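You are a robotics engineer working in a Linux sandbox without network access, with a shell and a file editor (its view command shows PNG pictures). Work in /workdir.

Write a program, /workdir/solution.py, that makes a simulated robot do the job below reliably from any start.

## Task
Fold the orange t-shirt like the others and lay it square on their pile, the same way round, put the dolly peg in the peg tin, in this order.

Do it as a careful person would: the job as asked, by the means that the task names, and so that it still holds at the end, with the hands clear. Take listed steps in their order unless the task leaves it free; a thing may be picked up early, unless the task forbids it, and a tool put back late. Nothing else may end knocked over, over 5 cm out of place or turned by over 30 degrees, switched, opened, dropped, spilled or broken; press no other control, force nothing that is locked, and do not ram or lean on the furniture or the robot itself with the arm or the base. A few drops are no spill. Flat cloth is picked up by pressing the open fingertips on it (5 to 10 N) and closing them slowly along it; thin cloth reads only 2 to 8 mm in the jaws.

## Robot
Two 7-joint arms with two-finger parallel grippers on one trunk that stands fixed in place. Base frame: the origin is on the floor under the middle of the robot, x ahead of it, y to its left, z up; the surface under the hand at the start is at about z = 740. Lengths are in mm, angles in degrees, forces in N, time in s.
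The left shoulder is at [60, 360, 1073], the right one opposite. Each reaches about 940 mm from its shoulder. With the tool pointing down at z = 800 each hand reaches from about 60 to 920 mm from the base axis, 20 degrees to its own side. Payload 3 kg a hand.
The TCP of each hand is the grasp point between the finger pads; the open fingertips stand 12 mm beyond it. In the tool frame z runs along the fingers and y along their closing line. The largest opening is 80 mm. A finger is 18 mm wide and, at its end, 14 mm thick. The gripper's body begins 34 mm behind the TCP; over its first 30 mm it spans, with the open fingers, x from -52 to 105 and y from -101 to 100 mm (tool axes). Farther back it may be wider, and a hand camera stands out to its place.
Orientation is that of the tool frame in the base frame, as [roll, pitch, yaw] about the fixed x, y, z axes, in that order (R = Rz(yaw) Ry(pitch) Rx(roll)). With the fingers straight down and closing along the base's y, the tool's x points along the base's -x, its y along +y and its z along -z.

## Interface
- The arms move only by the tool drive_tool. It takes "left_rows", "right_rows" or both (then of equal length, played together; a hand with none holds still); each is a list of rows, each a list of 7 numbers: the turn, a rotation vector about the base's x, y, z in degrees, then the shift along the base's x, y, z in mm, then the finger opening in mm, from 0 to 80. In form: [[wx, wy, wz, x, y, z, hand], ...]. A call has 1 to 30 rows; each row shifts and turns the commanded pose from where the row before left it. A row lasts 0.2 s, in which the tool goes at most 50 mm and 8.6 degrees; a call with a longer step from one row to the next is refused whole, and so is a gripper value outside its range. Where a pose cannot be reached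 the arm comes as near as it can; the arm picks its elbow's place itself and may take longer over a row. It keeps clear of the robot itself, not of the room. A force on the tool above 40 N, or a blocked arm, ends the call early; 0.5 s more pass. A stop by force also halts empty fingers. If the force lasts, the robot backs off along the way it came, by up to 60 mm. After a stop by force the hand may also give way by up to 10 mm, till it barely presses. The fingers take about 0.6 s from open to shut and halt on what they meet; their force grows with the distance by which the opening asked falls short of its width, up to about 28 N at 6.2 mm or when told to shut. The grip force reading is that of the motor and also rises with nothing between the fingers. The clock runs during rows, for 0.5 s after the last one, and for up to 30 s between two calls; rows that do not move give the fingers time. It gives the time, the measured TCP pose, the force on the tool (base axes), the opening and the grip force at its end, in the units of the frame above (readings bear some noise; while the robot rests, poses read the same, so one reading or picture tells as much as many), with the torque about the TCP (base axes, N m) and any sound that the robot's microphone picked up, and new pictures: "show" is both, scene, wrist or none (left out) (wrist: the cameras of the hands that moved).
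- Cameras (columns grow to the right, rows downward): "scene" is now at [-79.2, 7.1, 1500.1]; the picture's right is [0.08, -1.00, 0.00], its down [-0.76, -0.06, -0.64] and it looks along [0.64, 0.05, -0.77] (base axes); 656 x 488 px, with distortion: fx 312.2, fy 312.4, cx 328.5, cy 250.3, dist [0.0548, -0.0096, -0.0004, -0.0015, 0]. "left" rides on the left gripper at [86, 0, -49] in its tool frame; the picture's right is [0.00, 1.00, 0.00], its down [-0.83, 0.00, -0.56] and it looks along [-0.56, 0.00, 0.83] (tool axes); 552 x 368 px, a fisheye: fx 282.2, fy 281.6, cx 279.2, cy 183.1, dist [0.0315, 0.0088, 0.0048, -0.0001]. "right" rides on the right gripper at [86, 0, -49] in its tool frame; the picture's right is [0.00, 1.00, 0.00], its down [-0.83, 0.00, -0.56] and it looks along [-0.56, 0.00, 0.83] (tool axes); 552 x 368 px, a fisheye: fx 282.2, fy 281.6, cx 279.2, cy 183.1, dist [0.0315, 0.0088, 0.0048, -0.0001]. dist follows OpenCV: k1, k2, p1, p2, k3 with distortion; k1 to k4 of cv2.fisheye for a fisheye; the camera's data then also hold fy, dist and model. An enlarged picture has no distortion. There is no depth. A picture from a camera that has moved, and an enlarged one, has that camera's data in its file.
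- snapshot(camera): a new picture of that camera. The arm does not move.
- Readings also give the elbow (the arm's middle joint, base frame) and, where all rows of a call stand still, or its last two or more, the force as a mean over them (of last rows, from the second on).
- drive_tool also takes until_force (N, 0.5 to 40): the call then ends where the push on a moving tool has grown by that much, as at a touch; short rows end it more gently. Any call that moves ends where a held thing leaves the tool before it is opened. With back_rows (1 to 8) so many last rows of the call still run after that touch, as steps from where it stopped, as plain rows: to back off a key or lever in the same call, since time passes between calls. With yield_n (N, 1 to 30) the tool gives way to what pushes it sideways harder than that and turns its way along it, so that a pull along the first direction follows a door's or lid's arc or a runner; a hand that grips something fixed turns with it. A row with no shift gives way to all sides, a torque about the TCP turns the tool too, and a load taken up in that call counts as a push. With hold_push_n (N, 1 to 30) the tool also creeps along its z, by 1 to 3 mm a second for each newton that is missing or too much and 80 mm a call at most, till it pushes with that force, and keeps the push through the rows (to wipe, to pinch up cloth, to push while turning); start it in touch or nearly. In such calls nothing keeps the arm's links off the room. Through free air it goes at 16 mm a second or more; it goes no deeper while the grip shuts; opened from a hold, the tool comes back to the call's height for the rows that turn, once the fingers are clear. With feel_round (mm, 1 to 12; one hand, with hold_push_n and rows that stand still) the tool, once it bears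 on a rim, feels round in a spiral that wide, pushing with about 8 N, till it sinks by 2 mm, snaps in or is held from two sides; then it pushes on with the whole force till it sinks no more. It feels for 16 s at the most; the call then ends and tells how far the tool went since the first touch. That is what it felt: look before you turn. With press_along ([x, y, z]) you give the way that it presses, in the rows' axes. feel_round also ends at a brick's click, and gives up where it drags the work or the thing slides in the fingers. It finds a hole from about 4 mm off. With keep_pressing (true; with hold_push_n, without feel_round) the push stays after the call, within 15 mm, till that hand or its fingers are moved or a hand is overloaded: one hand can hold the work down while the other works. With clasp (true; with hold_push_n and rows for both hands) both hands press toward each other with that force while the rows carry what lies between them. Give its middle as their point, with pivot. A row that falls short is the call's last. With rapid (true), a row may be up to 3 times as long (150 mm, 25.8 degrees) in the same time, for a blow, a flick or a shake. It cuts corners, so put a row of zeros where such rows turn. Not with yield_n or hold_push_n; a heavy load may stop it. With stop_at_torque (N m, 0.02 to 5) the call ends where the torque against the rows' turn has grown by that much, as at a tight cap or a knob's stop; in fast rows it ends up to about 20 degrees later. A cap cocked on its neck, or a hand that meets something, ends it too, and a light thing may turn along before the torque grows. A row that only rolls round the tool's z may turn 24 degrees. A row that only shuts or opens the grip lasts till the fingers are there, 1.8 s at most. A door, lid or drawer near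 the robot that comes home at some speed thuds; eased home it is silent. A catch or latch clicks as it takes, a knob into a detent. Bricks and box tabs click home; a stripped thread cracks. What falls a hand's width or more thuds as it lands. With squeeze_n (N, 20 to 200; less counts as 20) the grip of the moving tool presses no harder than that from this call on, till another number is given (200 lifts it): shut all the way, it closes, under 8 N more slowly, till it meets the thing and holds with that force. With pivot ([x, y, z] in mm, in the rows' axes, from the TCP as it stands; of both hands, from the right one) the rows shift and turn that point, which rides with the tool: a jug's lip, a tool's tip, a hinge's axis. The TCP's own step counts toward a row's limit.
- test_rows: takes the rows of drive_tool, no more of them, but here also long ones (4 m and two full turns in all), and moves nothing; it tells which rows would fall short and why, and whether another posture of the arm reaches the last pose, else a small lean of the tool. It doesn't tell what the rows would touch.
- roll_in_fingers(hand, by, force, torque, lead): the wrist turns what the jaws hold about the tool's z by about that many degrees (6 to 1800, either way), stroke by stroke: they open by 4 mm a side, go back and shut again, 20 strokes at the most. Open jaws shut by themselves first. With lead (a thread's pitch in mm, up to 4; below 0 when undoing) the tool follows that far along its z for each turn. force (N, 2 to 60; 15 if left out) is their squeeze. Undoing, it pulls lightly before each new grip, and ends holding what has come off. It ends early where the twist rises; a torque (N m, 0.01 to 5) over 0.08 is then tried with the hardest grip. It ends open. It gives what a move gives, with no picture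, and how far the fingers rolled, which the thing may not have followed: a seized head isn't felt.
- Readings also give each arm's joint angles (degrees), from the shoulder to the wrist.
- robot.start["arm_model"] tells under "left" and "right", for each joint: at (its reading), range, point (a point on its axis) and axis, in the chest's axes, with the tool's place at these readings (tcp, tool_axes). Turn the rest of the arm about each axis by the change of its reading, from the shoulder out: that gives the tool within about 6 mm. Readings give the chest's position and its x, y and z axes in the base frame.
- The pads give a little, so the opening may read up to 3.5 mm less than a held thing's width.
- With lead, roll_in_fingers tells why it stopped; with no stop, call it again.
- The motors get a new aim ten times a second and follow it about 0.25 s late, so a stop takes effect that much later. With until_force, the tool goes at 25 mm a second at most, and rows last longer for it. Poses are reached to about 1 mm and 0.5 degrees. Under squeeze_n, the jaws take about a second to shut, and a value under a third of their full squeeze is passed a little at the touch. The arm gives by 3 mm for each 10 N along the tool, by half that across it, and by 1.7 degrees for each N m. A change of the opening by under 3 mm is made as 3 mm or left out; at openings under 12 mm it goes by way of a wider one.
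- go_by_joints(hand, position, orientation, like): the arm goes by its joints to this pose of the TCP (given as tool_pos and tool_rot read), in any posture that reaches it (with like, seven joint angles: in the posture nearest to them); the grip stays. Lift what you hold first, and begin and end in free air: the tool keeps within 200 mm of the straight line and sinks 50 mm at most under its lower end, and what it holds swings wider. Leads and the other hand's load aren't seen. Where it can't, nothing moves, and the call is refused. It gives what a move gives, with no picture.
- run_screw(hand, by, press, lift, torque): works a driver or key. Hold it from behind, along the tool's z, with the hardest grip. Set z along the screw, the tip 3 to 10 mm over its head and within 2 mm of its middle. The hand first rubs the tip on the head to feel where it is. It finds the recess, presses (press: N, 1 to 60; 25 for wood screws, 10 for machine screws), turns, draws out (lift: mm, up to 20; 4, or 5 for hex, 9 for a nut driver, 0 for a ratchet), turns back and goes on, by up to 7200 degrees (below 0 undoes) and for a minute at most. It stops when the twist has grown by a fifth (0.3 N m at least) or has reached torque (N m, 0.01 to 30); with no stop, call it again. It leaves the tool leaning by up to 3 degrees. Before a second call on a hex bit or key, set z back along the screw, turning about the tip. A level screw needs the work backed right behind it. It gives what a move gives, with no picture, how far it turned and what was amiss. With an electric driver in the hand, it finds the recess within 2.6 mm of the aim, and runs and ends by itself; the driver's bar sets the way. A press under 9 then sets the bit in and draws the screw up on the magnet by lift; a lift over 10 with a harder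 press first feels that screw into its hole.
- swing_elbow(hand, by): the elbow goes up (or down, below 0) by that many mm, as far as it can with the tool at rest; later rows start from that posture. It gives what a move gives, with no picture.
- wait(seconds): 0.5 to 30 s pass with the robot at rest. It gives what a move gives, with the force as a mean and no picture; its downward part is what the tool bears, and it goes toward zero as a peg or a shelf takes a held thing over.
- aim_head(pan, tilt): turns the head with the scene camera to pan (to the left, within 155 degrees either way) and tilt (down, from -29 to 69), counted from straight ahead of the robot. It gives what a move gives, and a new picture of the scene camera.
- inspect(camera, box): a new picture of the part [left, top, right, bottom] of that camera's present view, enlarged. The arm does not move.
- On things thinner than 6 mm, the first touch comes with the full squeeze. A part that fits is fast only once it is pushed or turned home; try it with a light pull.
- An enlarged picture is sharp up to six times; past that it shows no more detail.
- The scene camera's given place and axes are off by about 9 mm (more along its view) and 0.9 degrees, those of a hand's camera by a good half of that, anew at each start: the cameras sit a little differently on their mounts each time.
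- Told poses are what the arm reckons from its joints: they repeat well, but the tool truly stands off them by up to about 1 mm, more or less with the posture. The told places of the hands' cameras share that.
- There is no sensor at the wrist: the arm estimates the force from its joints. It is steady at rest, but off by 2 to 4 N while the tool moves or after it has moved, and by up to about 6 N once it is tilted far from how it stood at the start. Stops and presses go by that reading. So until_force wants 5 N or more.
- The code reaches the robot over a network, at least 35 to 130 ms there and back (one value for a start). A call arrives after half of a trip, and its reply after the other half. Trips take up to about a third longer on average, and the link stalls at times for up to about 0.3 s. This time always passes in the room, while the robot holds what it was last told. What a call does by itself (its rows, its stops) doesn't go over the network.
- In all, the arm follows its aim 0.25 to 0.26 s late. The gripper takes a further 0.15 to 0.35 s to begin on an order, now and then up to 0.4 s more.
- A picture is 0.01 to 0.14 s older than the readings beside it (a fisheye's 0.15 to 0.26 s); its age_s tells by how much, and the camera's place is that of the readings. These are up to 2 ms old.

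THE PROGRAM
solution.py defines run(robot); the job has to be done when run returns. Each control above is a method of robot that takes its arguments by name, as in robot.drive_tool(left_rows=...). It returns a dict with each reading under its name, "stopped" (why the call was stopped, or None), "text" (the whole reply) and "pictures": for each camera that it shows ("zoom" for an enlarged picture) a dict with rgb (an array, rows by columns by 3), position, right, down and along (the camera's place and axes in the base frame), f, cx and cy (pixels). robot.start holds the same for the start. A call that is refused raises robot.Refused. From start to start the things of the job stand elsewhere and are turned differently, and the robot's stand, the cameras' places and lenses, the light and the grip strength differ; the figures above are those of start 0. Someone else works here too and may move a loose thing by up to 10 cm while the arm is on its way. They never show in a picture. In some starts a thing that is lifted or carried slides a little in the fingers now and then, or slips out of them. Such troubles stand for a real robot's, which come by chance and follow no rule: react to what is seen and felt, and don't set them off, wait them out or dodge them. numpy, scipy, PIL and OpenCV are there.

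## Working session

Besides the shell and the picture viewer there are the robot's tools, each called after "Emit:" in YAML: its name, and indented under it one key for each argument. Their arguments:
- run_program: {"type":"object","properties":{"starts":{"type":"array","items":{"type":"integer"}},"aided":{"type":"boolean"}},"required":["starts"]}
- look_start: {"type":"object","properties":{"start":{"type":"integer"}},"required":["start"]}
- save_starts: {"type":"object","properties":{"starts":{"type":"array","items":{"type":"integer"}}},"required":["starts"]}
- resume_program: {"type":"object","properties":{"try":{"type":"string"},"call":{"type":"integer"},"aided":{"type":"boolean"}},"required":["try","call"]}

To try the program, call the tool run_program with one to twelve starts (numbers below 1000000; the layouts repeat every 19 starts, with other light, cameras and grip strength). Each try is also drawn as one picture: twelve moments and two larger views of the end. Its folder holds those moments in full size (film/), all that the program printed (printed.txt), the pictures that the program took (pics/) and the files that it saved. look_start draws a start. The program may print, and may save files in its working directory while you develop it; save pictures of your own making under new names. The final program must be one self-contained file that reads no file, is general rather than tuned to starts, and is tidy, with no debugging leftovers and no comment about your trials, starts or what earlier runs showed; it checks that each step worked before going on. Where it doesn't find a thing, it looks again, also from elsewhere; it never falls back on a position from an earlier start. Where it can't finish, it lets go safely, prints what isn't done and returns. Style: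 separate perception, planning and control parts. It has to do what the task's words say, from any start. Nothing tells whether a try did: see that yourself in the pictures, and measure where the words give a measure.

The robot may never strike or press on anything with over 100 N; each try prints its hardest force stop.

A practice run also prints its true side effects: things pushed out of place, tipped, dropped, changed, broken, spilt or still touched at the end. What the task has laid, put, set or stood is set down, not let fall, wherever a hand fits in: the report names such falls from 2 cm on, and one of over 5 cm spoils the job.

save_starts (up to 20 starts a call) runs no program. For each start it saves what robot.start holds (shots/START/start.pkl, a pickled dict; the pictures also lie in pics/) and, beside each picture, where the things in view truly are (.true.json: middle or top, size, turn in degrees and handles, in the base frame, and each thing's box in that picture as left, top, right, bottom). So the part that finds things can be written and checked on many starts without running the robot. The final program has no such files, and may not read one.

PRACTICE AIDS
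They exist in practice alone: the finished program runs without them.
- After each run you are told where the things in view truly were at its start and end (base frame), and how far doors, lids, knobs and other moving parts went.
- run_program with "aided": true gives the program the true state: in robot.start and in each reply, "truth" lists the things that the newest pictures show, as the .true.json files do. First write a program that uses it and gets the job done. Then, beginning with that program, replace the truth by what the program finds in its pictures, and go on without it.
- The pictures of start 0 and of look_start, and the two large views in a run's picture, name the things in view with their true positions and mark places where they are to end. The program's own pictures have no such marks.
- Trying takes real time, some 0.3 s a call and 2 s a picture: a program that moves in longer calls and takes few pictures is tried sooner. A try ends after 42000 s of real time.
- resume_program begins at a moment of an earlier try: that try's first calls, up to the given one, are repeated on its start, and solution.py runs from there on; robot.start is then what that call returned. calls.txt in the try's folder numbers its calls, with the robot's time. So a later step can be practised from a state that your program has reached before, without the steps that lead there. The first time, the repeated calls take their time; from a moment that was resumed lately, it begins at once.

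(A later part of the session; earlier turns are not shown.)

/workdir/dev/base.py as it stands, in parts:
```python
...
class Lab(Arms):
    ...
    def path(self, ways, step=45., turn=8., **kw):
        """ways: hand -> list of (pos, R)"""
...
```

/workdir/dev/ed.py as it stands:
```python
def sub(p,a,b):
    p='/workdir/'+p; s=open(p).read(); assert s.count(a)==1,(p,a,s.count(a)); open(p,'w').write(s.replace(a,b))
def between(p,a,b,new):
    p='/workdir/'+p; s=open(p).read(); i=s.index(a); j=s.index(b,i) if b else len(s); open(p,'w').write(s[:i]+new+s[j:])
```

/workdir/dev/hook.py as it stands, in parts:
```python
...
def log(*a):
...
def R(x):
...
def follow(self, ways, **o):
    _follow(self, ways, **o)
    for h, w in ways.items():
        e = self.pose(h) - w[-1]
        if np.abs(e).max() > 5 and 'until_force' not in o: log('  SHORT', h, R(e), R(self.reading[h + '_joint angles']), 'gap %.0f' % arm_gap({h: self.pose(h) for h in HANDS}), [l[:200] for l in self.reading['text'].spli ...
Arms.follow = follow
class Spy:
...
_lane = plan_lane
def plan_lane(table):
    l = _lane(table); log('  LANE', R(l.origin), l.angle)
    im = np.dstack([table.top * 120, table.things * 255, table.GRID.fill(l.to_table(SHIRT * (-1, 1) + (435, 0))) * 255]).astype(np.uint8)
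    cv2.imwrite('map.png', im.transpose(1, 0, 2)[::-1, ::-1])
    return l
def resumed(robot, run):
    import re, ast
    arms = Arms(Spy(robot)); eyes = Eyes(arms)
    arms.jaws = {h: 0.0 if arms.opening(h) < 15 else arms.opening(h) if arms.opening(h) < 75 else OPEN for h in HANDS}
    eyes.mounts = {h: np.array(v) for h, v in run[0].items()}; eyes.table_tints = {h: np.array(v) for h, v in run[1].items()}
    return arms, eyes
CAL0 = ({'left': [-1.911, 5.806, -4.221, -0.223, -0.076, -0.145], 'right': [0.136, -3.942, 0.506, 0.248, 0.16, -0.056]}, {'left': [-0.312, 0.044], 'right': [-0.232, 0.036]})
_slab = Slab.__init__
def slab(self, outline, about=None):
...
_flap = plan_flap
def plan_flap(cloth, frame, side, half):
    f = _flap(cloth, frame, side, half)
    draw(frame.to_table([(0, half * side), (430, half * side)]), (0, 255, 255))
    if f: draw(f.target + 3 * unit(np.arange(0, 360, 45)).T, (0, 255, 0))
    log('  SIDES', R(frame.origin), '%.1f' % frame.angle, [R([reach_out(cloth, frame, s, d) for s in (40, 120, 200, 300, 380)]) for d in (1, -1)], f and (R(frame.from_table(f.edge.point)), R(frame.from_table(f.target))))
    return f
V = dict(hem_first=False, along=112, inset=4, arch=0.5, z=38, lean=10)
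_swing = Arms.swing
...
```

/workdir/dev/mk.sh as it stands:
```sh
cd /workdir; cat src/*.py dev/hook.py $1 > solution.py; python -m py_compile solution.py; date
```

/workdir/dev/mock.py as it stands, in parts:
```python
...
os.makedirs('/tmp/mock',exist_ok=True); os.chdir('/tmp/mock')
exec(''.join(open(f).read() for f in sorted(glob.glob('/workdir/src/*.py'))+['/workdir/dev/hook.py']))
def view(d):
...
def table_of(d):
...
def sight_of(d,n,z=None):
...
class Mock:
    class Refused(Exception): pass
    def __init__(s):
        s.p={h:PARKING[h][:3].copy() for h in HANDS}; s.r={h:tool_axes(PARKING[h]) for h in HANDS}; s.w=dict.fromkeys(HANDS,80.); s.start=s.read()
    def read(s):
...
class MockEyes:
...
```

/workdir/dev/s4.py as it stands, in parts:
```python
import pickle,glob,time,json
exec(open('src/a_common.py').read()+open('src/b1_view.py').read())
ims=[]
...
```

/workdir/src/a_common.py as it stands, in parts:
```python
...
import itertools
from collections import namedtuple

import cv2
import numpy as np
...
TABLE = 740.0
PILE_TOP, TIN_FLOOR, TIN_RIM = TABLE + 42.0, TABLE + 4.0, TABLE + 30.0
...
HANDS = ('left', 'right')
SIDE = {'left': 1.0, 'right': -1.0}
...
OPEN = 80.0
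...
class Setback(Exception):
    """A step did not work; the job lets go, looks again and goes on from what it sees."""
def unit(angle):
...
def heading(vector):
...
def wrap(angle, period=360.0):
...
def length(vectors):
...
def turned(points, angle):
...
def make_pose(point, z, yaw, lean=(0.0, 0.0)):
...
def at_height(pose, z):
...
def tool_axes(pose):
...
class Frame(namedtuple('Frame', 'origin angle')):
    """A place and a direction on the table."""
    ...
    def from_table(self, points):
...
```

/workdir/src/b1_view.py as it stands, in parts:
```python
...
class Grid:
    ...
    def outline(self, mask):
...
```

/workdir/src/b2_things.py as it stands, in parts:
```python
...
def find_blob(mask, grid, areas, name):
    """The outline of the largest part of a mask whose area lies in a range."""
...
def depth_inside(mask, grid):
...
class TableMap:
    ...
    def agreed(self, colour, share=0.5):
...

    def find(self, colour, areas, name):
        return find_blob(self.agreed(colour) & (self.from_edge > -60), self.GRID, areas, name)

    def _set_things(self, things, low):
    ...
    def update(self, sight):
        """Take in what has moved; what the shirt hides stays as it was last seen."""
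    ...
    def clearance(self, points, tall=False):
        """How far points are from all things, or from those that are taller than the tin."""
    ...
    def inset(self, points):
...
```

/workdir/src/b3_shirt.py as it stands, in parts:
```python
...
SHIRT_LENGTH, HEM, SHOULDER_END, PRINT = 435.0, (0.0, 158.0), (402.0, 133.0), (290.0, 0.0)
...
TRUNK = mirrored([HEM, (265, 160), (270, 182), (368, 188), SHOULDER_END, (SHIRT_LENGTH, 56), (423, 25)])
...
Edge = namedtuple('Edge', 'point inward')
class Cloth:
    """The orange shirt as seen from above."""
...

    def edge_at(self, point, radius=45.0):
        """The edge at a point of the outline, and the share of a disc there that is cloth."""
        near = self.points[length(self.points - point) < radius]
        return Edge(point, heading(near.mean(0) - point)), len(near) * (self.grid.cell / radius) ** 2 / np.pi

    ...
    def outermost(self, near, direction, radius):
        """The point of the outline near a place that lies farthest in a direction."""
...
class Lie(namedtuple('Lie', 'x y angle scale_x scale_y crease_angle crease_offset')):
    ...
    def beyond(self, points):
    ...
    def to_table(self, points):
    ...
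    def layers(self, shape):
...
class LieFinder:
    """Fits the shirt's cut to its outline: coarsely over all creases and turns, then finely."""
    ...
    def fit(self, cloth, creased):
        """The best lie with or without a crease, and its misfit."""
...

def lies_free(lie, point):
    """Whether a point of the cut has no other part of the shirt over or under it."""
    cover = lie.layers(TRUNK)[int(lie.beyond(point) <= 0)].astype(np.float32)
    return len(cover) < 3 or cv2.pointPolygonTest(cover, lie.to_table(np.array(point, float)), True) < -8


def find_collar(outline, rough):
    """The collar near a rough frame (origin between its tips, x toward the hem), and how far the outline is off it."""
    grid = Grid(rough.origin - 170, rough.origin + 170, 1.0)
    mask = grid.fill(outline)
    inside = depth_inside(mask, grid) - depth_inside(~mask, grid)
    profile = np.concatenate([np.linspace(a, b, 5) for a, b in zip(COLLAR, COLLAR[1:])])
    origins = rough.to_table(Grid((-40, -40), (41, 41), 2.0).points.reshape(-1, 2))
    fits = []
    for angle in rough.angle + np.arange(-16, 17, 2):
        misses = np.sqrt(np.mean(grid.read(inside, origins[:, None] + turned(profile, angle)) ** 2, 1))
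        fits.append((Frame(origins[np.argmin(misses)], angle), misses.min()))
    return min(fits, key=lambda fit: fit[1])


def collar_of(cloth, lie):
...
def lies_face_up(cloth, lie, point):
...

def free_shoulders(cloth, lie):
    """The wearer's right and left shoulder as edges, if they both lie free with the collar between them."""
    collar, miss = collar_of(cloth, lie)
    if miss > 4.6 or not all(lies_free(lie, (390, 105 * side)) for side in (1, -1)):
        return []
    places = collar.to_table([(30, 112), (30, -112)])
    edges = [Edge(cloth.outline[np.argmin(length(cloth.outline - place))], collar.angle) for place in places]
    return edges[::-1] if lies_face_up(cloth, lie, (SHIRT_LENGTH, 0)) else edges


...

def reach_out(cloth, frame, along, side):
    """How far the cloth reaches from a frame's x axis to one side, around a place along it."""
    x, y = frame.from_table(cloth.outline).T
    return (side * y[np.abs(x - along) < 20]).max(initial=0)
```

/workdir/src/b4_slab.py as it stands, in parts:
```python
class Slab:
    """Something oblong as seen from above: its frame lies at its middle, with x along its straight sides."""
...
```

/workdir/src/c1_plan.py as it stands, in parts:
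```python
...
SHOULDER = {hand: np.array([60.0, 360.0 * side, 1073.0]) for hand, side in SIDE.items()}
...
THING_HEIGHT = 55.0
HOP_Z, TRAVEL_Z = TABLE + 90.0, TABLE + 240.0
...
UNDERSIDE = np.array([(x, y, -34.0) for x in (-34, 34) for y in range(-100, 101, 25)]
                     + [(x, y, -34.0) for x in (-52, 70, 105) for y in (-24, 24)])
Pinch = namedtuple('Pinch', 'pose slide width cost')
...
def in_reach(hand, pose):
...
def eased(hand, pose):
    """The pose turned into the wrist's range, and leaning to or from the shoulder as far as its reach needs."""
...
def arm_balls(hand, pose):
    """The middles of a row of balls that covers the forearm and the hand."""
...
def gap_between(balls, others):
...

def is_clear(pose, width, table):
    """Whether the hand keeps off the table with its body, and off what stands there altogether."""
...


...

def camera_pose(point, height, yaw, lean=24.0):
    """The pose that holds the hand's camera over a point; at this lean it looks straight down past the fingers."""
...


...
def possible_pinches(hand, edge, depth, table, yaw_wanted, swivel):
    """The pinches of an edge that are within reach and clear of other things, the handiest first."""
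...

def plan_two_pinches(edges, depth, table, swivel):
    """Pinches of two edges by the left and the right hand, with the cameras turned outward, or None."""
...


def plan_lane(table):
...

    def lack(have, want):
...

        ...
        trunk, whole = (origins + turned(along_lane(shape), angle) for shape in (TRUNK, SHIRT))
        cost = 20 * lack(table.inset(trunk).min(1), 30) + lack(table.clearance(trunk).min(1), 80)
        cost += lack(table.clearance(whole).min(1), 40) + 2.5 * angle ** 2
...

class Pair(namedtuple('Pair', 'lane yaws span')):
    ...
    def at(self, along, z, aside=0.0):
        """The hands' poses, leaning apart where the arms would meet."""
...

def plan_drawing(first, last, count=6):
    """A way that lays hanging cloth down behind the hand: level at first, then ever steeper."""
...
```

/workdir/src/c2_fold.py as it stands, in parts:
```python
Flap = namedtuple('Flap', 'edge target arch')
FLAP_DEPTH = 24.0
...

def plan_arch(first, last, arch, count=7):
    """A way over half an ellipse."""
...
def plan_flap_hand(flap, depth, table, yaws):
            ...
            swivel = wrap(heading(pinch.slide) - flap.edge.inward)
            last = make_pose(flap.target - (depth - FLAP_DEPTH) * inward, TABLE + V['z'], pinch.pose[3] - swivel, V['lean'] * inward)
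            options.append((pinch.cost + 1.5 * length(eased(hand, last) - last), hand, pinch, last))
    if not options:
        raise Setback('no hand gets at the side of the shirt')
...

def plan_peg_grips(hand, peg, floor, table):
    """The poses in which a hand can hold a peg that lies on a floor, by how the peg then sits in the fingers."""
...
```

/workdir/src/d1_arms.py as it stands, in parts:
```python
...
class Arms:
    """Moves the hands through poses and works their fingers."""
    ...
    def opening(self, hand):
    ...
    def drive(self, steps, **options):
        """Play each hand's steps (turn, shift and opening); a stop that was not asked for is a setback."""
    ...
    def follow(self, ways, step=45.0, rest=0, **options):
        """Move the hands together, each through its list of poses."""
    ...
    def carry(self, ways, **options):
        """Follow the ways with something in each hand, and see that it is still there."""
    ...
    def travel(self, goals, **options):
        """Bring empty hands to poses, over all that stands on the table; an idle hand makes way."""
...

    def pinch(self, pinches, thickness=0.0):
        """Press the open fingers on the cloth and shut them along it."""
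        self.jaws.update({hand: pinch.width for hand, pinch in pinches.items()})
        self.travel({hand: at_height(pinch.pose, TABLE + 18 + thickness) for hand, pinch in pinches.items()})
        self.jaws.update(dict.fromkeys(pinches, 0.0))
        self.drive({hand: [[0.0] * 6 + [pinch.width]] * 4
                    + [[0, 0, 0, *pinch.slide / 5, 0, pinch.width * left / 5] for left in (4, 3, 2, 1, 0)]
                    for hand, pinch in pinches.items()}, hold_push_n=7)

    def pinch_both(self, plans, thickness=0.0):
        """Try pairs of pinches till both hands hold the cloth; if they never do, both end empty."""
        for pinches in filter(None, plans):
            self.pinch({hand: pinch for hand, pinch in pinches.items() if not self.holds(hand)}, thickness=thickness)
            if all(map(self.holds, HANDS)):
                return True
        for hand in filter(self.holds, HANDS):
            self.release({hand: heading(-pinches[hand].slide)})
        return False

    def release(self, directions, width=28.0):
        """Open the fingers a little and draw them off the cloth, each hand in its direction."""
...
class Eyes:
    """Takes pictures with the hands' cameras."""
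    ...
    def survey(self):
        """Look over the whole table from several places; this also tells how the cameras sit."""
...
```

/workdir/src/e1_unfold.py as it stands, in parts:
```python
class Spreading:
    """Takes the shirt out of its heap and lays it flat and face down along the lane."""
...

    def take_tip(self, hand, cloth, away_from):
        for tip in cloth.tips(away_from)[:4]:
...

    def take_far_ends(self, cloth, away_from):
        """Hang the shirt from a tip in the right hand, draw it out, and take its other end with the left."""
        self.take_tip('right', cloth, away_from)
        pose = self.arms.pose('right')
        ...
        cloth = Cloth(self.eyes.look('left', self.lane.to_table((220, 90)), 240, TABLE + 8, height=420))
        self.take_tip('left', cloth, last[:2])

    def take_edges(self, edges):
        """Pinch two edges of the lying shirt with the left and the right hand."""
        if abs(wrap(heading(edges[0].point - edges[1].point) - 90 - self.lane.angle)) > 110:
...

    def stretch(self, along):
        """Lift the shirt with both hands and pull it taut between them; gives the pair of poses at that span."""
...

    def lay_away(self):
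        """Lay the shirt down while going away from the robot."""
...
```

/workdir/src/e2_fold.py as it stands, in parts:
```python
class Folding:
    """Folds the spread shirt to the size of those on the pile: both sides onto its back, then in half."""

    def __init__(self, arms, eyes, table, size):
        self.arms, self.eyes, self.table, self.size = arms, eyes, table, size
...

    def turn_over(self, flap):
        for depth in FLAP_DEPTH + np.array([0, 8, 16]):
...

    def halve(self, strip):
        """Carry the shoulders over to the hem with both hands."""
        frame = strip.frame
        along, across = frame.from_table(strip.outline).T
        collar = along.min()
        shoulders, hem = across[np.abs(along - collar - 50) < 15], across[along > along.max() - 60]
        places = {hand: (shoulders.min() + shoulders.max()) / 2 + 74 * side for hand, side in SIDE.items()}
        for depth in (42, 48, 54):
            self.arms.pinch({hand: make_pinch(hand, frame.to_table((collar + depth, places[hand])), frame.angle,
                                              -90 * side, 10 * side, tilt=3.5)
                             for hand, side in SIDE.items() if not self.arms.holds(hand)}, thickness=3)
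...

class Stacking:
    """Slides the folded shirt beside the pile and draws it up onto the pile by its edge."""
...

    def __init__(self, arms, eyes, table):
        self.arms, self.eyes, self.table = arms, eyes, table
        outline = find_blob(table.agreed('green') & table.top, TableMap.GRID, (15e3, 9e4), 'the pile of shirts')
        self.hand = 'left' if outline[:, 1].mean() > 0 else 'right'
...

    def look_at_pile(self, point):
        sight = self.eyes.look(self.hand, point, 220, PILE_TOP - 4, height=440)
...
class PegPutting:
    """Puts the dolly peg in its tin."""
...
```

```bash
cd /workdir && cat > /tmp/p.py <<'E'
import sys; sys.path.insert(0,'/workdir/dev')
from ed import *
sub('src/a_common.py',"from collections import namedtuple\n","from collections import namedtuple\nfrom contextlib import contextmanager, suppress\n")
S='src/b3_shirt.py'
between(S,"def lies_free(","def find_collar(",'''def cover_depth(lie, part, point):
    """How deep a point on the table lies within the layer that a part of the cut does not belong to."""
    cover = lie.layers(TRUNK)[int(lie.beyond(part) <= 0)].astype(np.float32)
    return cv2.pointPolygonTest(cover, point, True) if len(cover) > 2 else -np.inf


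''')
between(S,"def free_shoulders(","def reach_out(",'''def shoulder_holds(cloth, lie):
    """Pairs of free edges on the wearer's right and left shoulder, the best first."""
    collar, miss = collar_of(cloth, lie)
    options = {1: [], -1: []}
    for side, out in itertools.product(options, (80, 96, 112, 130, 150)):
        place = collar.to_table((0.5 * out - 26, side * out))
        edge = Edge(cloth.outline[np.argmin(length(cloth.outline - place))], collar.angle)
        covered = cover_depth(lie, (SHIRT_LENGTH, 0), edge.point + 26 * unit(edge.inward))
        if miss < 4.6 and covered < 10 and length(edge.point - place) < 25:
            options[side].append((abs(out - 112) + 3 * max(covered + 15, 0), edge))
    order = -1 if lies_face_up(cloth, lie, (SHIRT_LENGTH, 0)) else 1
    pairs = sorted(itertools.product(*options.values()), key=lambda pair: pair[0][0] + pair[1][0])
    return [[edge for _, edge in pair[::order]] for pair in pairs]


def hem_holds(cloth, lie):
    """The pair of edges beside the wearer's right and left corner of the hem, if both lie free."""
    edges = []
    for side in (-1, 1):
        inside = np.array([25, (HEM[1] - 25) * side])
        place, within, above, aside = lie.to_table(inside + [(-25, 25 * side), (0, 0), (1, 0), (0, -15 * side)])
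        corner = cloth.outermost(place, heading(place - within), 50)
        if length(corner - place) > 55 or cover_depth(lie, inside, within) > -8:
            return []
        edges.append(Edge(corner + aside - within, heading(above - within)))
    return [edges[::-1] if lies_face_up(cloth, lie, (0, 0)) != (lie.beyond((0, 0)) > 0) else edges]


''')
between(S,"def reach_out(",None,'''def reach_out(outline, frame, along, side):
    """How far an outline reaches from a frame's x axis to one side, around a place along it."""
    x, y = frame.from_table(outline).T
    return (side * y[np.abs(x - along) < 20]).max(initial=0)


''')
P='src/c1_plan.py'
between(P,"def is_clear(","def camera_pose(",'''def is_clear(pose, width, table, headroom=14.0):
    """Whether the hand keeps off the table with its body, and off what stands there altogether."""
    fingers = [(x, side * (width / 2 + 14), 10.0) for x in (-9, 9) for side in (-1, 1)]
    points = pose[:3] + np.vstack([UNDERSIDE, fingers]) @ tool_axes(pose).T
    return points[:len(UNDERSIDE), 2].min() > TABLE + headroom and all(
        np.all(table.clearance(points[points[:, 2] < top, :2], tall) > 14)
        for top, tall in ((TIN_RIM + 8, False), (TABLE + THING_HEIGHT, True)))


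def plan_letting_go(hand, pose, table):
    """The pose brought within reach and raised till the hand's body is off the cloth and off other things."""
    while pose[2] < HOP_Z and not is_clear(eased(hand, pose), 28.0, table, headroom=38.0):
        pose = at_height(pose, pose[2] + 3)
    return eased(hand, pose)


''')
between(P,"def plan_two_pinches(","def plan_lane(",'''def plan_two_pinches(edges, table, swivel):
    """Ever deeper pinches of two edges by the left and the right hand, with the cameras turned outward."""
    ahead = wrap(heading(edges[0].point - edges[1].point) - 90)
    plans = []
    for depth in (26, 34, 42):
        options = [[(pinch, arm_balls(hand, pinch.pose))
                    for pinch in possible_pinches(hand, edge, depth, table, ahead - 90 * SIDE[hand], swivel)
                    if abs(pinch.pose[3] - ahead + 90 * SIDE[hand]) < 90] for hand, edge in zip(HANDS, edges)]
        pairs = sorted(itertools.product(*options), key=lambda pair: pair[0][0].cost + pair[1][0].cost)
        best = next((pair for pair in pairs if gap_between(pair[0][1], pair[1][1]) > 0), None)
        if best is None:
            break
        plans.append({hand: pinch for hand, (pinch, _) in zip(HANDS, best)})
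    return plans


''')
sub(P,"lack(table.inset(trunk).min(1), 30)","lack(table.inset(trunk).min(1), 25)")
sub(P,"def plan_drawing(",'''def plan_laying_away(pair, table):
    """The hands' first and last poses for laying the hanging shirt down away from the robot."""
    def cost(place):
        ends = pair.lane.to_table(np.add(place, [(0, pair.span / 2), (0, -pair.span / 2)]))
        reach = length(pair.lane.to_table(np.add(place, (-235, 0))) - SHOULDER['left'][:2])
        return (0.2 * length(np.subtract(place, (385, 0))) + 0.5 * max(reach - 820, 0)
                - min(table.clearance(ends).min(), 50))

    if pair.span < 400:
        return pair.at(-20, TABLE + 450), pair.at(415, TABLE + 32)
    along, aside = min(itertools.product(range(345, 416, 10), range(-40, 81, 10)), key=cost)
    return pair.at(along - 365, TABLE + 350, aside), pair.at(along, TABLE + 32, aside)


def plan_laying_toward(pair):
    """The hands' first and last poses for laying the hanging shirt down toward the robot."""
    for along in range(540, 400, -10):
        first = pair.at(along, TABLE + 425)
        if all(in_reach(hand, first[hand]) for hand in HANDS):
            break
    return first, pair.at(45, TABLE + 26)


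def plan_drawing(''')
F='src/c2_fold.py'
between(F,"def plan_flap(","def plan_arch(",'''def plan_flap(outline, frame, side, half_width):
    """What is to be turned onto the shirt's back next on one side: the hem's corner, the sleeve or nothing."""
    points = frame.from_table(outline) * (1, side)
    along, out = points.T
    hem = along[np.abs(out) < 60].max()
    if out[along > hem - 70].max() > half_width + 20:
        corner = points[np.argmax(along + out)]
        tip = points[np.argmax(out - 5 * np.abs(along - corner[0] + 22))]
        when_flat = (hem - 22, HEM[1])
    elif out[along < 200].max() > half_width + 30:
        off_sleeve = 2 * np.maximum(np.abs(along - 112) - 20, 0) + 1e3 * (out < half_width + 28)
        tip = when_flat = points[np.argmax(out - off_sleeve)]
    else:
        return None
    crease = half_width - 3
    swing = when_flat[1] - FLAP_DEPTH - crease
    target = frame.to_table((when_flat[0], side * (crease - swing)))
    return Flap(Edge(frame.to_table(tip * (1, side)), frame.angle - 90 * side), target, 0.65 * swing)


''')
between(F,"            last = make_pose(flap.target","    if not options:",'''            target = flap.target - (depth - FLAP_DEPTH) * inward
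            wanted = make_pose(target, TABLE + 38, pinch.pose[3] - swivel, 10 * inward)
            last = plan_letting_go(hand, wanted, table)
            options.append((pinch.cost + 1.5 * length(last - wanted), hand, pinch, last))
''')
sub(F,"def plan_peg_grips(",'''def shoulder_edges(strip):
    """The edges beside the collar of a shirt whose sides are folded in, the left one first."""
    along, across = strip.frame.from_table(strip.outline).T
    edges = []
    for side in (1, -1):
        y = side * (reach_out(strip.outline, strip.frame, along.min() + 40, side) - 20)
        edges.append(Edge(strip.frame.to_table((along[np.abs(across - y) < 3].min(), y)), strip.frame.angle))
    return sorted(edges, key=lambda edge: -edge.point[1])


def plan_halving(strip, poses, table):
    """The ways on which the hands carry the shoulders over, so that the collar ends just beyond the hem."""
    frame, end = strip.frame, strip.size[0] / 2
    held = np.mean([pose[:2] for pose in poses.values()], 0)
    hem_middle = np.mean([side * reach_out(strip.outline, frame, end - 30, side) for side in (1, -1)])
    shift = frame.to_table((V['over'] - frame.from_table(held)[0], hem_middle)) - held
    ways = {}
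    for hand, first in poses.items():
        last = plan_letting_go(hand, make_pose(first[:2] + shift, TABLE + 38, first[3], first[4:]), table)
        ways[hand] = [at_height(first + share * (last - first), max(TABLE + z, last[2])) for share, z in
                      ((0.07, 70), (0.25, 140), (0.51, 180), (0.77, 140), (0.96, 75), (1.0, 0))]
    return ways


def plan_peg_grips(''')
D='src/d1_arms.py'
between(D,"    def pinch(","    def release(",'''    def pinch(self, pinches, thickness=0.0):
        """Press the open fingers on the cloth and shut them along it."""
        self.jaws.update({hand: pinch.width for hand, pinch in pinches.items()})
        self.travel({hand: at_height(pinch.pose, pinch.pose[2] + 6 + thickness) for hand, pinch in pinches.items()})
        self.jaws.update(dict.fromkeys(pinches, 0.0))
        self.drive({hand: [[0.0] * 6 + [pinch.width]] * int(4 + thickness / 3)
                    + [[0, 0, 0, *pinch.slide / 5, 0, pinch.width * left / 5] for left in (4, 3, 2, 1, 0)]
                    for hand, pinch in pinches.items()}, hold_push_n=7)

    def pinch_both(self, plans, thickness=0.0):
        """Try pairs of pinches till both hands hold the cloth."""
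        for pinches in plans:
            self.pinch({hand: pinch for hand, pinch in pinches.items() if not self.holds(hand)}, thickness=thickness)
            if all(map(self.holds, HANDS)):
                return
        raise Setback('the shirt could not be pinched with both hands')

''')
open('/workdir/'+D,'a').write('''class Bench:
    """What all steps share: the robot, the map of the table and the lane where there is room to work."""

    def __init__(self, robot):
        self.arms = Arms(robot)
        self.eyes = Eyes(self.arms)
        self.table = self.eyes.survey()
        self.lane = plan_lane(self.table)

    @contextmanager
    def trying(self):
        """After a setback within this block the hands are emptied and the job goes on below it."""
        try:
            yield
        except Setback as setback:
            print(f'Setback: {setback}')
            self.let_go()

    def let_go(self):
        """Set down in the lane whatever the hands hold, and lift them off."""
        arms = self.arms
        poses = {hand: arms.pose(hand) for hand in HANDS if arms.holds(hand)}
        if poses:
            middle = np.mean(list(poses.values()), 0)
            shift = self.lane.to_table((300, 0)) - middle[:2]
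            with suppress(Setback):
                if middle[2] > TABLE + 45:
                    arms.follow({hand: [eased(hand, make_pose(pose[:2] + share * shift, z, pose[3]))
                                        for share, z in ((0, max(pose[2], HOP_Z)), (1, HOP_Z), (1, TABLE + 30))]
                                 for hand, pose in poses.items()})
            with suppress(Setback):
                arms.release(dict.fromkeys(poses, self.lane.angle), width=50.0)
        arms.jaws = dict.fromkeys(HANDS, 50.0)


''')
U='src/e1_unfold.py'
between(U,"    def __init__(","    def take_tip(",'''    def __init__(self, bench):
        self.bench, self.arms, self.eyes, self.table = bench, bench.arms, bench.eyes, bench.table
        self.finder = LieFinder()

    @property
    def lane(self):
        return self.bench.lane

    def run(self, heap=None):
        """Gives the spread cloth and its frame, which runs from the collar to the hem."""
        if heap is not None:
            with self.bench.trying():
                self.fetch(heap)
                self.hang_by_far_ends(self.look(), self.lane.to_table((400, 40)))
        for turn, allowed in enumerate(np.linspace(0.06, 0.08, 12)):
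            with self.bench.trying():
                cloth = self.look()
                lie, misfit = self.finder.fit(cloth, creased=False)
                if misfit < allowed and not cloth.print_shows and abs(wrap(lie.angle - self.lane.angle, 180)) < 20:
                    collar = collar_of(cloth, lie)[0].origin
                    return cloth, Frame(collar, heading((lie.x, lie.y) - collar))
                if misfit > 0.06:
                    creased = self.finder.fit(cloth, creased=True)
                    lie, misfit = creased if creased[1] < misfit - 0.015 else (lie, misfit)
                if misfit > 0.2 or not self.lay_again(cloth, lie):
                    self.hang_by_far_ends(cloth, cloth.middle + 600 * unit(90 - 100 * turn))
        raise Setback('the shirt does not come to lie flat')

    def look(self):
        """The shirt in the lane; if it lies elsewhere it is fetched first."""
        middle = self.lane.to_table((SHIRT_LENGTH / 2, 0))
        for _ in range(3):
            sight = self.eyes.look('right', middle, 330, TABLE + 5)
            self.table.update(sight)
            self.bench.lane = plan_lane(self.table)
            with suppress(Setback):
                cloth = Cloth(sight)
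                if length(cloth.middle - middle) < 200:
                    return cloth
            self.fetch(self.eyes.survey().find_shirt())
        raise Setback('the shirt does not come to lie in the lane')

    def lay_again(self, cloth, lie):
        """Lift the shirt by its shoulders or its hem and lay it down in the direction that puts its back on top."""
        shoulders, hem = shoulder_holds(cloth, lie), hem_holds(cloth, lie)
        for holds, order, away in ((shoulders, 1, False), (hem, 1, True), (shoulders, -1, True), (hem, -1, False)):
            for left, right in (edges[::order] for edges in holds):
                turn = wrap(heading(left.point - right.point) - 90 - self.lane.angle)
                plans = abs(turn) < 110 and plan_two_pinches((left, right), self.table, swivel=45)
                if plans:
                    self.arms.pinch_both(plans)
                    self.lay(away)
                    return True
        return False

    def fetch(self, point):
        """Lift the heap by its top, or flat cloth by a pinch, and draw it out along the lane."""
        hand = 'left' if point[1] > 0 else 'right'
        for attempt in range(4):
            cloth = Cloth(self.eyes.look(hand, point, 200, TABLE + 50, height=400))
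            point = cloth.middle if attempt == 0 else cloth.innermost()
            pose = eased(hand, make_pose(point, TABLE + 56, 0.0))
            if attempt < 2:
                self.arms.jaws[hand] = 40.0
                self.arms.travel({hand: pose})
                self.arms.jaws[hand] = 0.0
                self.arms.follow({hand: [pose]}, rest=1)
            else:
                self.arms.pinch({hand: Pinch(at_height(pose, TABLE + 12), np.zeros(2), 50.0, 0.0)}, thickness=45)
            if self.arms.holds(hand):
                break
        yaw = self.lane.angle - 90 * SIDE[hand]
        first = make_pose(self.lane.to_table((-20, 40 * SIDE[hand])), TABLE + 440, yaw)
        last = make_pose(self.lane.to_table((380, 40 * SIDE[hand])), TABLE + 55, yaw)
        self.arms.carry({hand: [at_height(pose, TABLE + 440), first]}, rest=2)
        self.arms.carry({hand: plan_drawing(first, last)})
        self.arms.release({hand: self.lane.angle}, width=60.0)

''')
between(U,"    def take_far_ends(","        self.take_tip('right'",'''    def hang_by_far_ends(self, cloth, away_from):
        """Hang the shirt from a tip in the right hand, draw it out, take its other end with the left and lay it."""
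''')
between(U,"        self.take_tip('left', cloth, last[:2])","    def stretch(",'''        self.take_tip('left', cloth, last[:2])
        self.lay(away=True)

''')
between(U,"    def lay_away(",None,'''    def lay(self, away):
        """Lay the shirt down with both hands while going away from the robot or toward it."""
        first, last = plan_laying_away(self.stretch(40), self.table) if away else plan_laying_toward(self.stretch(250))
        self.arms.carry({hand: plan_drawing(first[hand], plan_letting_go(hand, last[hand], self.table))
                         for hand in HANDS})
        self.arms.release(dict.fromkeys(HANDS, self.lane.angle + (0 if away else 180)))


''')
sub(S,"    def edge_at(",'''    def innermost(self):
        return self.points[np.argmax(depth_inside(self.mask, self.grid)[self.mask])]

    def edge_at(''')
sub('src/b2_things.py',"""    def find(self, colour, areas, name):
        return find_blob(self.agreed(colour) & (self.from_edge > -60), self.GRID, areas, name)
""","""    def _find(self, colour, areas, name):
        return find_blob(self.agreed(colour) & (self.from_edge > -9), self.GRID, areas, name).mean(0)

    def find_shirt(self):
        return self._find('orange', (6e3, 3e5), 'the orange shirt')

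    def find_pile(self):
        return self._find('green', (15e3, 9e4), 'the pile of shirts')

    def find_tin(self):
        return self._find('yellow', (6e3, 4e4), 'the peg tin')
""")
G='src/e2_fold.py'
between(G,"    def __init__(self, arms, eyes, table, size):","    def turn_over(",'''    def __init__(self, bench, size):
        self.bench, self.arms, self.eyes, self.table = bench, bench.arms, bench.eyes, bench.table
        self.size = size

    def look(self, point):
        return Cloth(self.eyes.look('right', point, 280, TABLE + 8))

    def fold_sides(self, cloth, frame):
        half_width = self.size[1] / 2
        for side, other_half in ((1, HEM[1] - 4), (-1, half_width)):
            for _ in range(4):
                skew = side * (other_half - reach_out(cloth.outline, frame, 370, -side))
                frame = Frame(frame.origin, frame.angle + heading((370, skew)))
                flap = plan_flap(cloth.outline, frame, side, half_width)
                if not flap:
                    break
                with self.bench.trying():
                    self.turn_over(flap)
                cloth = self.look(frame.to_table((SHIRT_LENGTH / 2, 0)))
                frame = Frame(find_collar(cloth.outline, frame)[0].origin, frame.angle)
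        return Slab(cloth.outline, frame.angle)

''')
between(G,"    def halve(self, strip):","class Stacking",'''    def halve(self, strip):
        """Carry the shoulders over to the hem with both hands."""
        with self.bench.trying():
            self.arms.pinch_both(plan_two_pinches(shoulder_edges(strip), self.table, swivel=0), thickness=3)
            self.arms.carry(plan_halving(strip, {hand: self.arms.pose(hand) for hand in HANDS}, self.table))
            self.arms.release(dict.fromkeys(HANDS, strip.frame.angle), width=25.0)
        return Slab(self.look(strip.frame.to_table((60, 0))).outline, strip.frame.angle)


''')
between(G,"    def __init__(self, arms, eyes, table):\n        self.arms, self.eyes, self.table = arms, eyes, table\n        outline","    def look_at_pile(",'''    def __init__(self, bench):
        self.bench, self.arms, self.eyes, self.table = bench, bench.arms, bench.eyes, bench.table
        point = self.table.find_pile()
        self.hand = 'left' if point[1] > 0 else 'right'
        self.pile = self.look_at_pile(point)

''')
sub(G,"""    def __init__(self, arms, eyes, table):
        self.arms, self.eyes, self.table = arms, eyes, table
""","""    def __init__(self, bench):
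        self.bench, self.arms, self.eyes, self.table = bench, bench.arms, bench.eyes, bench.table
""")
H='dev/hook.py'
sub(H,"V = dict(hem_first=False, along=112, inset=4, arch=0.5, z=38, lean=10)","V = dict(over=40)")
sub(H,"if np.abs(e).max() > 5 and","if np.abs(e).max() > 8 and")
between(H,"def resumed(","_slab = Slab.__init__",'''def print(*a, file=None, **k):
    import builtins
    builtins.print(*a, file=file, **k)
    if file is None: log('PRINT', *a)
def resumed(robot):
    """A bench rebuilt from the saved calibration whose hand positions match best."""
    import base64, zlib
    b = Bench.__new__(Bench); b.arms = arms = Arms(Spy(robot)); b.eyes = Eyes(arms)
    arms.jaws = {h: 0.0 if arms.opening(h) < 15 else arms.opening(h) if arms.opening(h) < 75 else OPEN for h in HANDS}
    b.table = t = b.eyes.survey()
    t._set_things(t.things & (depth_inside(~ndimage.binary_fill_holes(t.agreed('orange', 0.3)), t.GRID) > 20), t.low)
    b.lane = plan_lane(t)
    return b
''')
E
python /tmp/p.py; cat > dev/t6.py <<'E'
def run(robot):
    b = Bench(Spy(robot))
    try:
        K = Stacking(b); F = Folding(b, K.pile.size + (8, 8))
        strip = F.fold_sides(*Spreading(b).run(b.table.find_shirt()))
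        log('STRIP'); package = F.halve(strip)
        log('PACKAGE'); K.run(package)
        log('STACKED'); PegPutting(b).run()
    except Setback as e:
        print('setback', e); log(traceback.format_exc())
E
cat > /tmp/m.py <<'E'
exec(open('/workdir/dev/mock.py').read())
for st in (16,3):
    d='028_start%d'%st; b=Bench.__new__(Bench); b.table=table_of(d); b.arms=Arms(Spy(Mock())); b.eyes=MockEyes(d,[1,2,3,4,5,6,7,8,9,9]); b.lane=plan_lane(b.table)
    try:
        F=Folding(b,(225,185)); F.halve(F.fold_sides(*Spreading(b).run(b.table.find_shirt())))
        b.arms.jaws['left']=0; b.let_go()
    except (StopIteration,RuntimeError) as e: print('stop',repr(e))
    print(b.table.find_pile(), b.table.find_tin())
E
time python /tmp/m.py; grep "halve\|let_go\|PRINT\|lay_again" /tmp/mock/log.txt | cut -c1-200 | head -20; sh dev/mk.sh dev/t6.py
```

```text
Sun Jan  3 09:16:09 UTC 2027Traceback (most recent call last):
  File "/tmp/m.py", line 5, in <module>
    F=Folding(b,(225,185)); F.halve(F.fold_sides(*Spreading(b).run(b.table.find_shirt())))
                                                  ~~~~~~~~~~~~~~~~^^^^^^^^^^^^^^^^^^^^^^
  File "<string>", line 1114, in run
  File "<string>", line 1140, in look
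AttributeError: 'MockEyes' object has no attribute 'survey'

real	0m2.419s
user	0m2.462s
sys	0m0.169s
```

```bash
cd /workdir && tail -5 /tmp/mock/log.txt | cut -c1-200; sed -n 1105,1116p solution.py; grep "^LOOK" runs/028_start16/log.txt | head -4
```

```text
t=0/1 fetch.carry r[252, 135, 1180, 78, 0, 0] f[0, 0, 0] w2.4 g25 
t=0/1 fetch.carry r[643, 52, 795, 78, 0, 0] f[0, 0, 0] w2.4 g25 
t=0/1 fetch.release r[643, 52, 795, 78, 0, 0] f[0, 0, 0] w60.0 g25 
t=0/1 fetch.release r[667, 47, 863, 78, 0, 0] f[0, 0, 0] w60.0 g25 
  LANE [320, -300] 15.0
    @property
    def lane(self):
        return self.bench.lane

    def run(self, heap=None):
        """Gives the spread cloth and its frame, which runs from the collar to the hem."""
        if heap is not None:
            with self.bench.trying():
                self.fetch(heap)
                self.hang_by_far_ends(self.look(), self.lane.to_table((400, 40)))
        for turn, allowed in enumerate(np.linspace(0.06, 0.08, 12)):
            with self.bench.trying():
LOOK 1 call 19 [[434, 137, 746], [413, 121, 746], [419, 25, 745], [406, 219, 745]] [487, 142, 745] 0.25 818.0
LOOK 2 call 31 [[541, -193, 756], [458, -165, 742], [393, -195, 741], [531, -204, 741]] [493, -310, 742] 0.32 794.0
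LOOK 3 call 39 [[488, -171, 746], [434, -401, 748], [511, -594, 955], [488, -275, 741]] [404, -509, 755] 0.39 970.0
LOOK 4 call 51 [[632, 18, 759], [488, -237, 764], [751, -439, 753], [411, -170, 741]] [518, -394, 742] 0.63 782.0
```

```bash
cd /workdir && sed -i "s/table_of(d)/table_of('026_start%d'%st)/" /tmp/m.py && time python /tmp/m.py; grep "halve\|let_go\|PRINT\|lay_again\|pinch_both" /tmp/mock/log.txt | cut -c1-200 | head -20
```

```text
Setback: the shirt could not be pinched with both hands
[ 371.3 -686.3] [ 658.9 -542.8]
stop StopIteration()
[ 431.7 -743.4] [ 748.9 -645.8]
t=0/4 pinch_both.pinch.pinch l[460, -293, 758, -37, -10, 6] f[0, 0, 0] w2.4 g25 r[637, -424, 758, 128, -1, -1] f[0, 0, 0] w2.4 g25 
t=0/4 lay_again.lay.carry l[308, -213, 766, -76, -1, 4] f[0, 0, 0] w2.4 g25 r[359, -404, 766, 89, 3, -4] f[0, 0, 0] w2.4 g25 
t=0/4 lay_again.lay.release l[308, -213, 766, -76, -1, 4] f[0, 0, 0] w28.0 g25 r[359, -404, 766, 89, 3, -4] f[0, 0, 0] w28.0 g25 
t=0/4 lay_again.lay.release l[285, -219, 834, -76, -1, 4] f[0, 0, 0] w28.0 g25 r[336, -410, 834, 89, 15, -6] f[0, 0, 0] w28.0 g25 
PRINT Setback: the shirt could not be pinched with both hands
t=0/5 let_go l[580, -242, 770, -45, -3, 3] f[0, 0, 0] w2.4 g25 
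t=0/5 let_go.release l[580, -242, 770, -45, -3, 3] f[0, 0, 0] w50.0 g25 
t=0/5 let_go.release l[603, -236, 838, -45, -4, 5] f[0, 0, 0] w50.0 g25 
PRINT [ 371.3 -686.3] [ 658.9 -542.8]
t=0/10 pinch_both.pinch.pinch l[532, -303, 758, -58, -8, 9] f[0, 0, 0] w2.4 g25 r[756, -442, 758, 152, -1, -1] f[0, 0, 0] w2.4 g25 
t=0/10 lay_again.lay.carry l[339, -251, 766, -95, 0, 0] f[0, 0, 0] w2.4 g25 r[425, -477, 766, 115, 0, 0] f[0, 0, 0] w2.4 g25 
t=0/10 lay_again.lay.release l[339, -251, 766, -95, 0, 0] f[0, 0, 0] w28.0 g25 r[425, -477, 766, 115, 0, 0] f[0, 0, 0] w28.0 g25 
t=0/10 lay_again.lay.release l[316, -259, 834, -95, 0, 0] f[0, 0, 0] w28.0 g25 r[403, -486, 834, 115, 0, 0] f[0, 0, 0] w28.0 g25 
PRINT stop StopIteration()
PRINT [ 431.7 -743.4] [ 748.9 -645.8]
real	0m16.449s
user	0m16.378s
sys	0m0.320s
```

```bash
cd /workdir && cat > /tmp/m2.py <<'E'
exec(open('/workdir/dev/mock.py').read())
class T:
    def clearance(s,p,tall=False): return np.full(len(p),100.)
for ang in (0,17,25):
  for y in (-100,-250,-320,-390):
    row=[]
    for x in (280,310,340,370,400):
        f=Frame(np.array([x,y],float),ang); e=[Edge(f.to_table((15,70*s)),ang) for s in (1,-1)]
        p=plan_two_pinches(e,T(),0)
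        row.append('%s'%(p and [int(round(p[0][h].pose[4:]@unit(ang+90))) for h in HANDS]))
    print(ang,y,*['%-11s'%r for r in row])
E
python /tmp/m2.py
```

```text
0 -100 [0, 6]      [0, 0]      [0, 0]      [0, 0]      [0, 0]     
0 -250 []          []          [6, 12]     [0, 0]      [0, -6]    
0 -320 []          []          [6, -12]    [6, 0]      [6, 0]     
0 -390 []          []          [12, 0]     [12, 0]     [12, 0]    
17 -100 [0, 0]      [0, 0]      [0, 0]      [0, 0]      [0, 0]     
17 -250 []          []          [6, 0]      [6, 0]      [6, 0]     
17 -320 []          []          [12, -6]    [6, -12]    [6, -12]   
17 -390 []          [12, -12]   [12, -12]   [12, -12]   [12, -12]  
25 -100 [0, 0]      [0, 0]      [0, 0]      [0, 0]      [0, 0]     
25 -250 []          [6, -12]    [12, 0]     [12, 0]     [12, 0]    
25 -320 []          [12, -12]   [12, -12]   [12, -12]   [12, -6]   
25 -390 [12, -12]   [12, -12]   [12, -12]   [12, -12]   [12, -12]  
```

```bash
cd /workdir && python - <<'E'
import sys; sys.path.insert(0,'/workdir/dev')
from ed import *
between('src/c1_plan.py',"            reach = length(origins[:, 0]","        best.append(",'''            near, far = (length(origins[:, 0] + turned((along, 75 * side), angle) - SHOULDER[hand][:2])
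                         for along in (20, SHIRT_LENGTH))
            cost += 10 * lack(near, 330) + 0.1 * lack(740, far) + 2 * lack(830, far)
''')
E
cat > /tmp/m2.py <<'E'
exec(open('/workdir/dev/mock.py').read())
for st in (0,1,3,9,10,13,16):
    d='026_start%d'%st; T=table_of(d); l=plan_lane(T); T.update(sight_of(d,2)); k=plan_lane(T); print(st,R(l.origin),l.angle,R(k.origin),k.angle)
E
python /tmp/m2.py; sh dev/mk.sh dev/t6.py
```

```text
0 [330, -30] 3.0 [320, -30] 0.0
1 [340, -170] 12.0 [340, -190] 15.0
3 [340, -370] 21.0 [340, -370] 21.0
9 [290, 70] 0.0 [290, 70] 0.0
10 [420, -50] 3.0 [420, -50] 3.0
13 [300, -80] 0.0 [310, -90] 6.0
16 [330, -360] 27.0 [330, -370] 27.0
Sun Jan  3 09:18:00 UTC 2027
```

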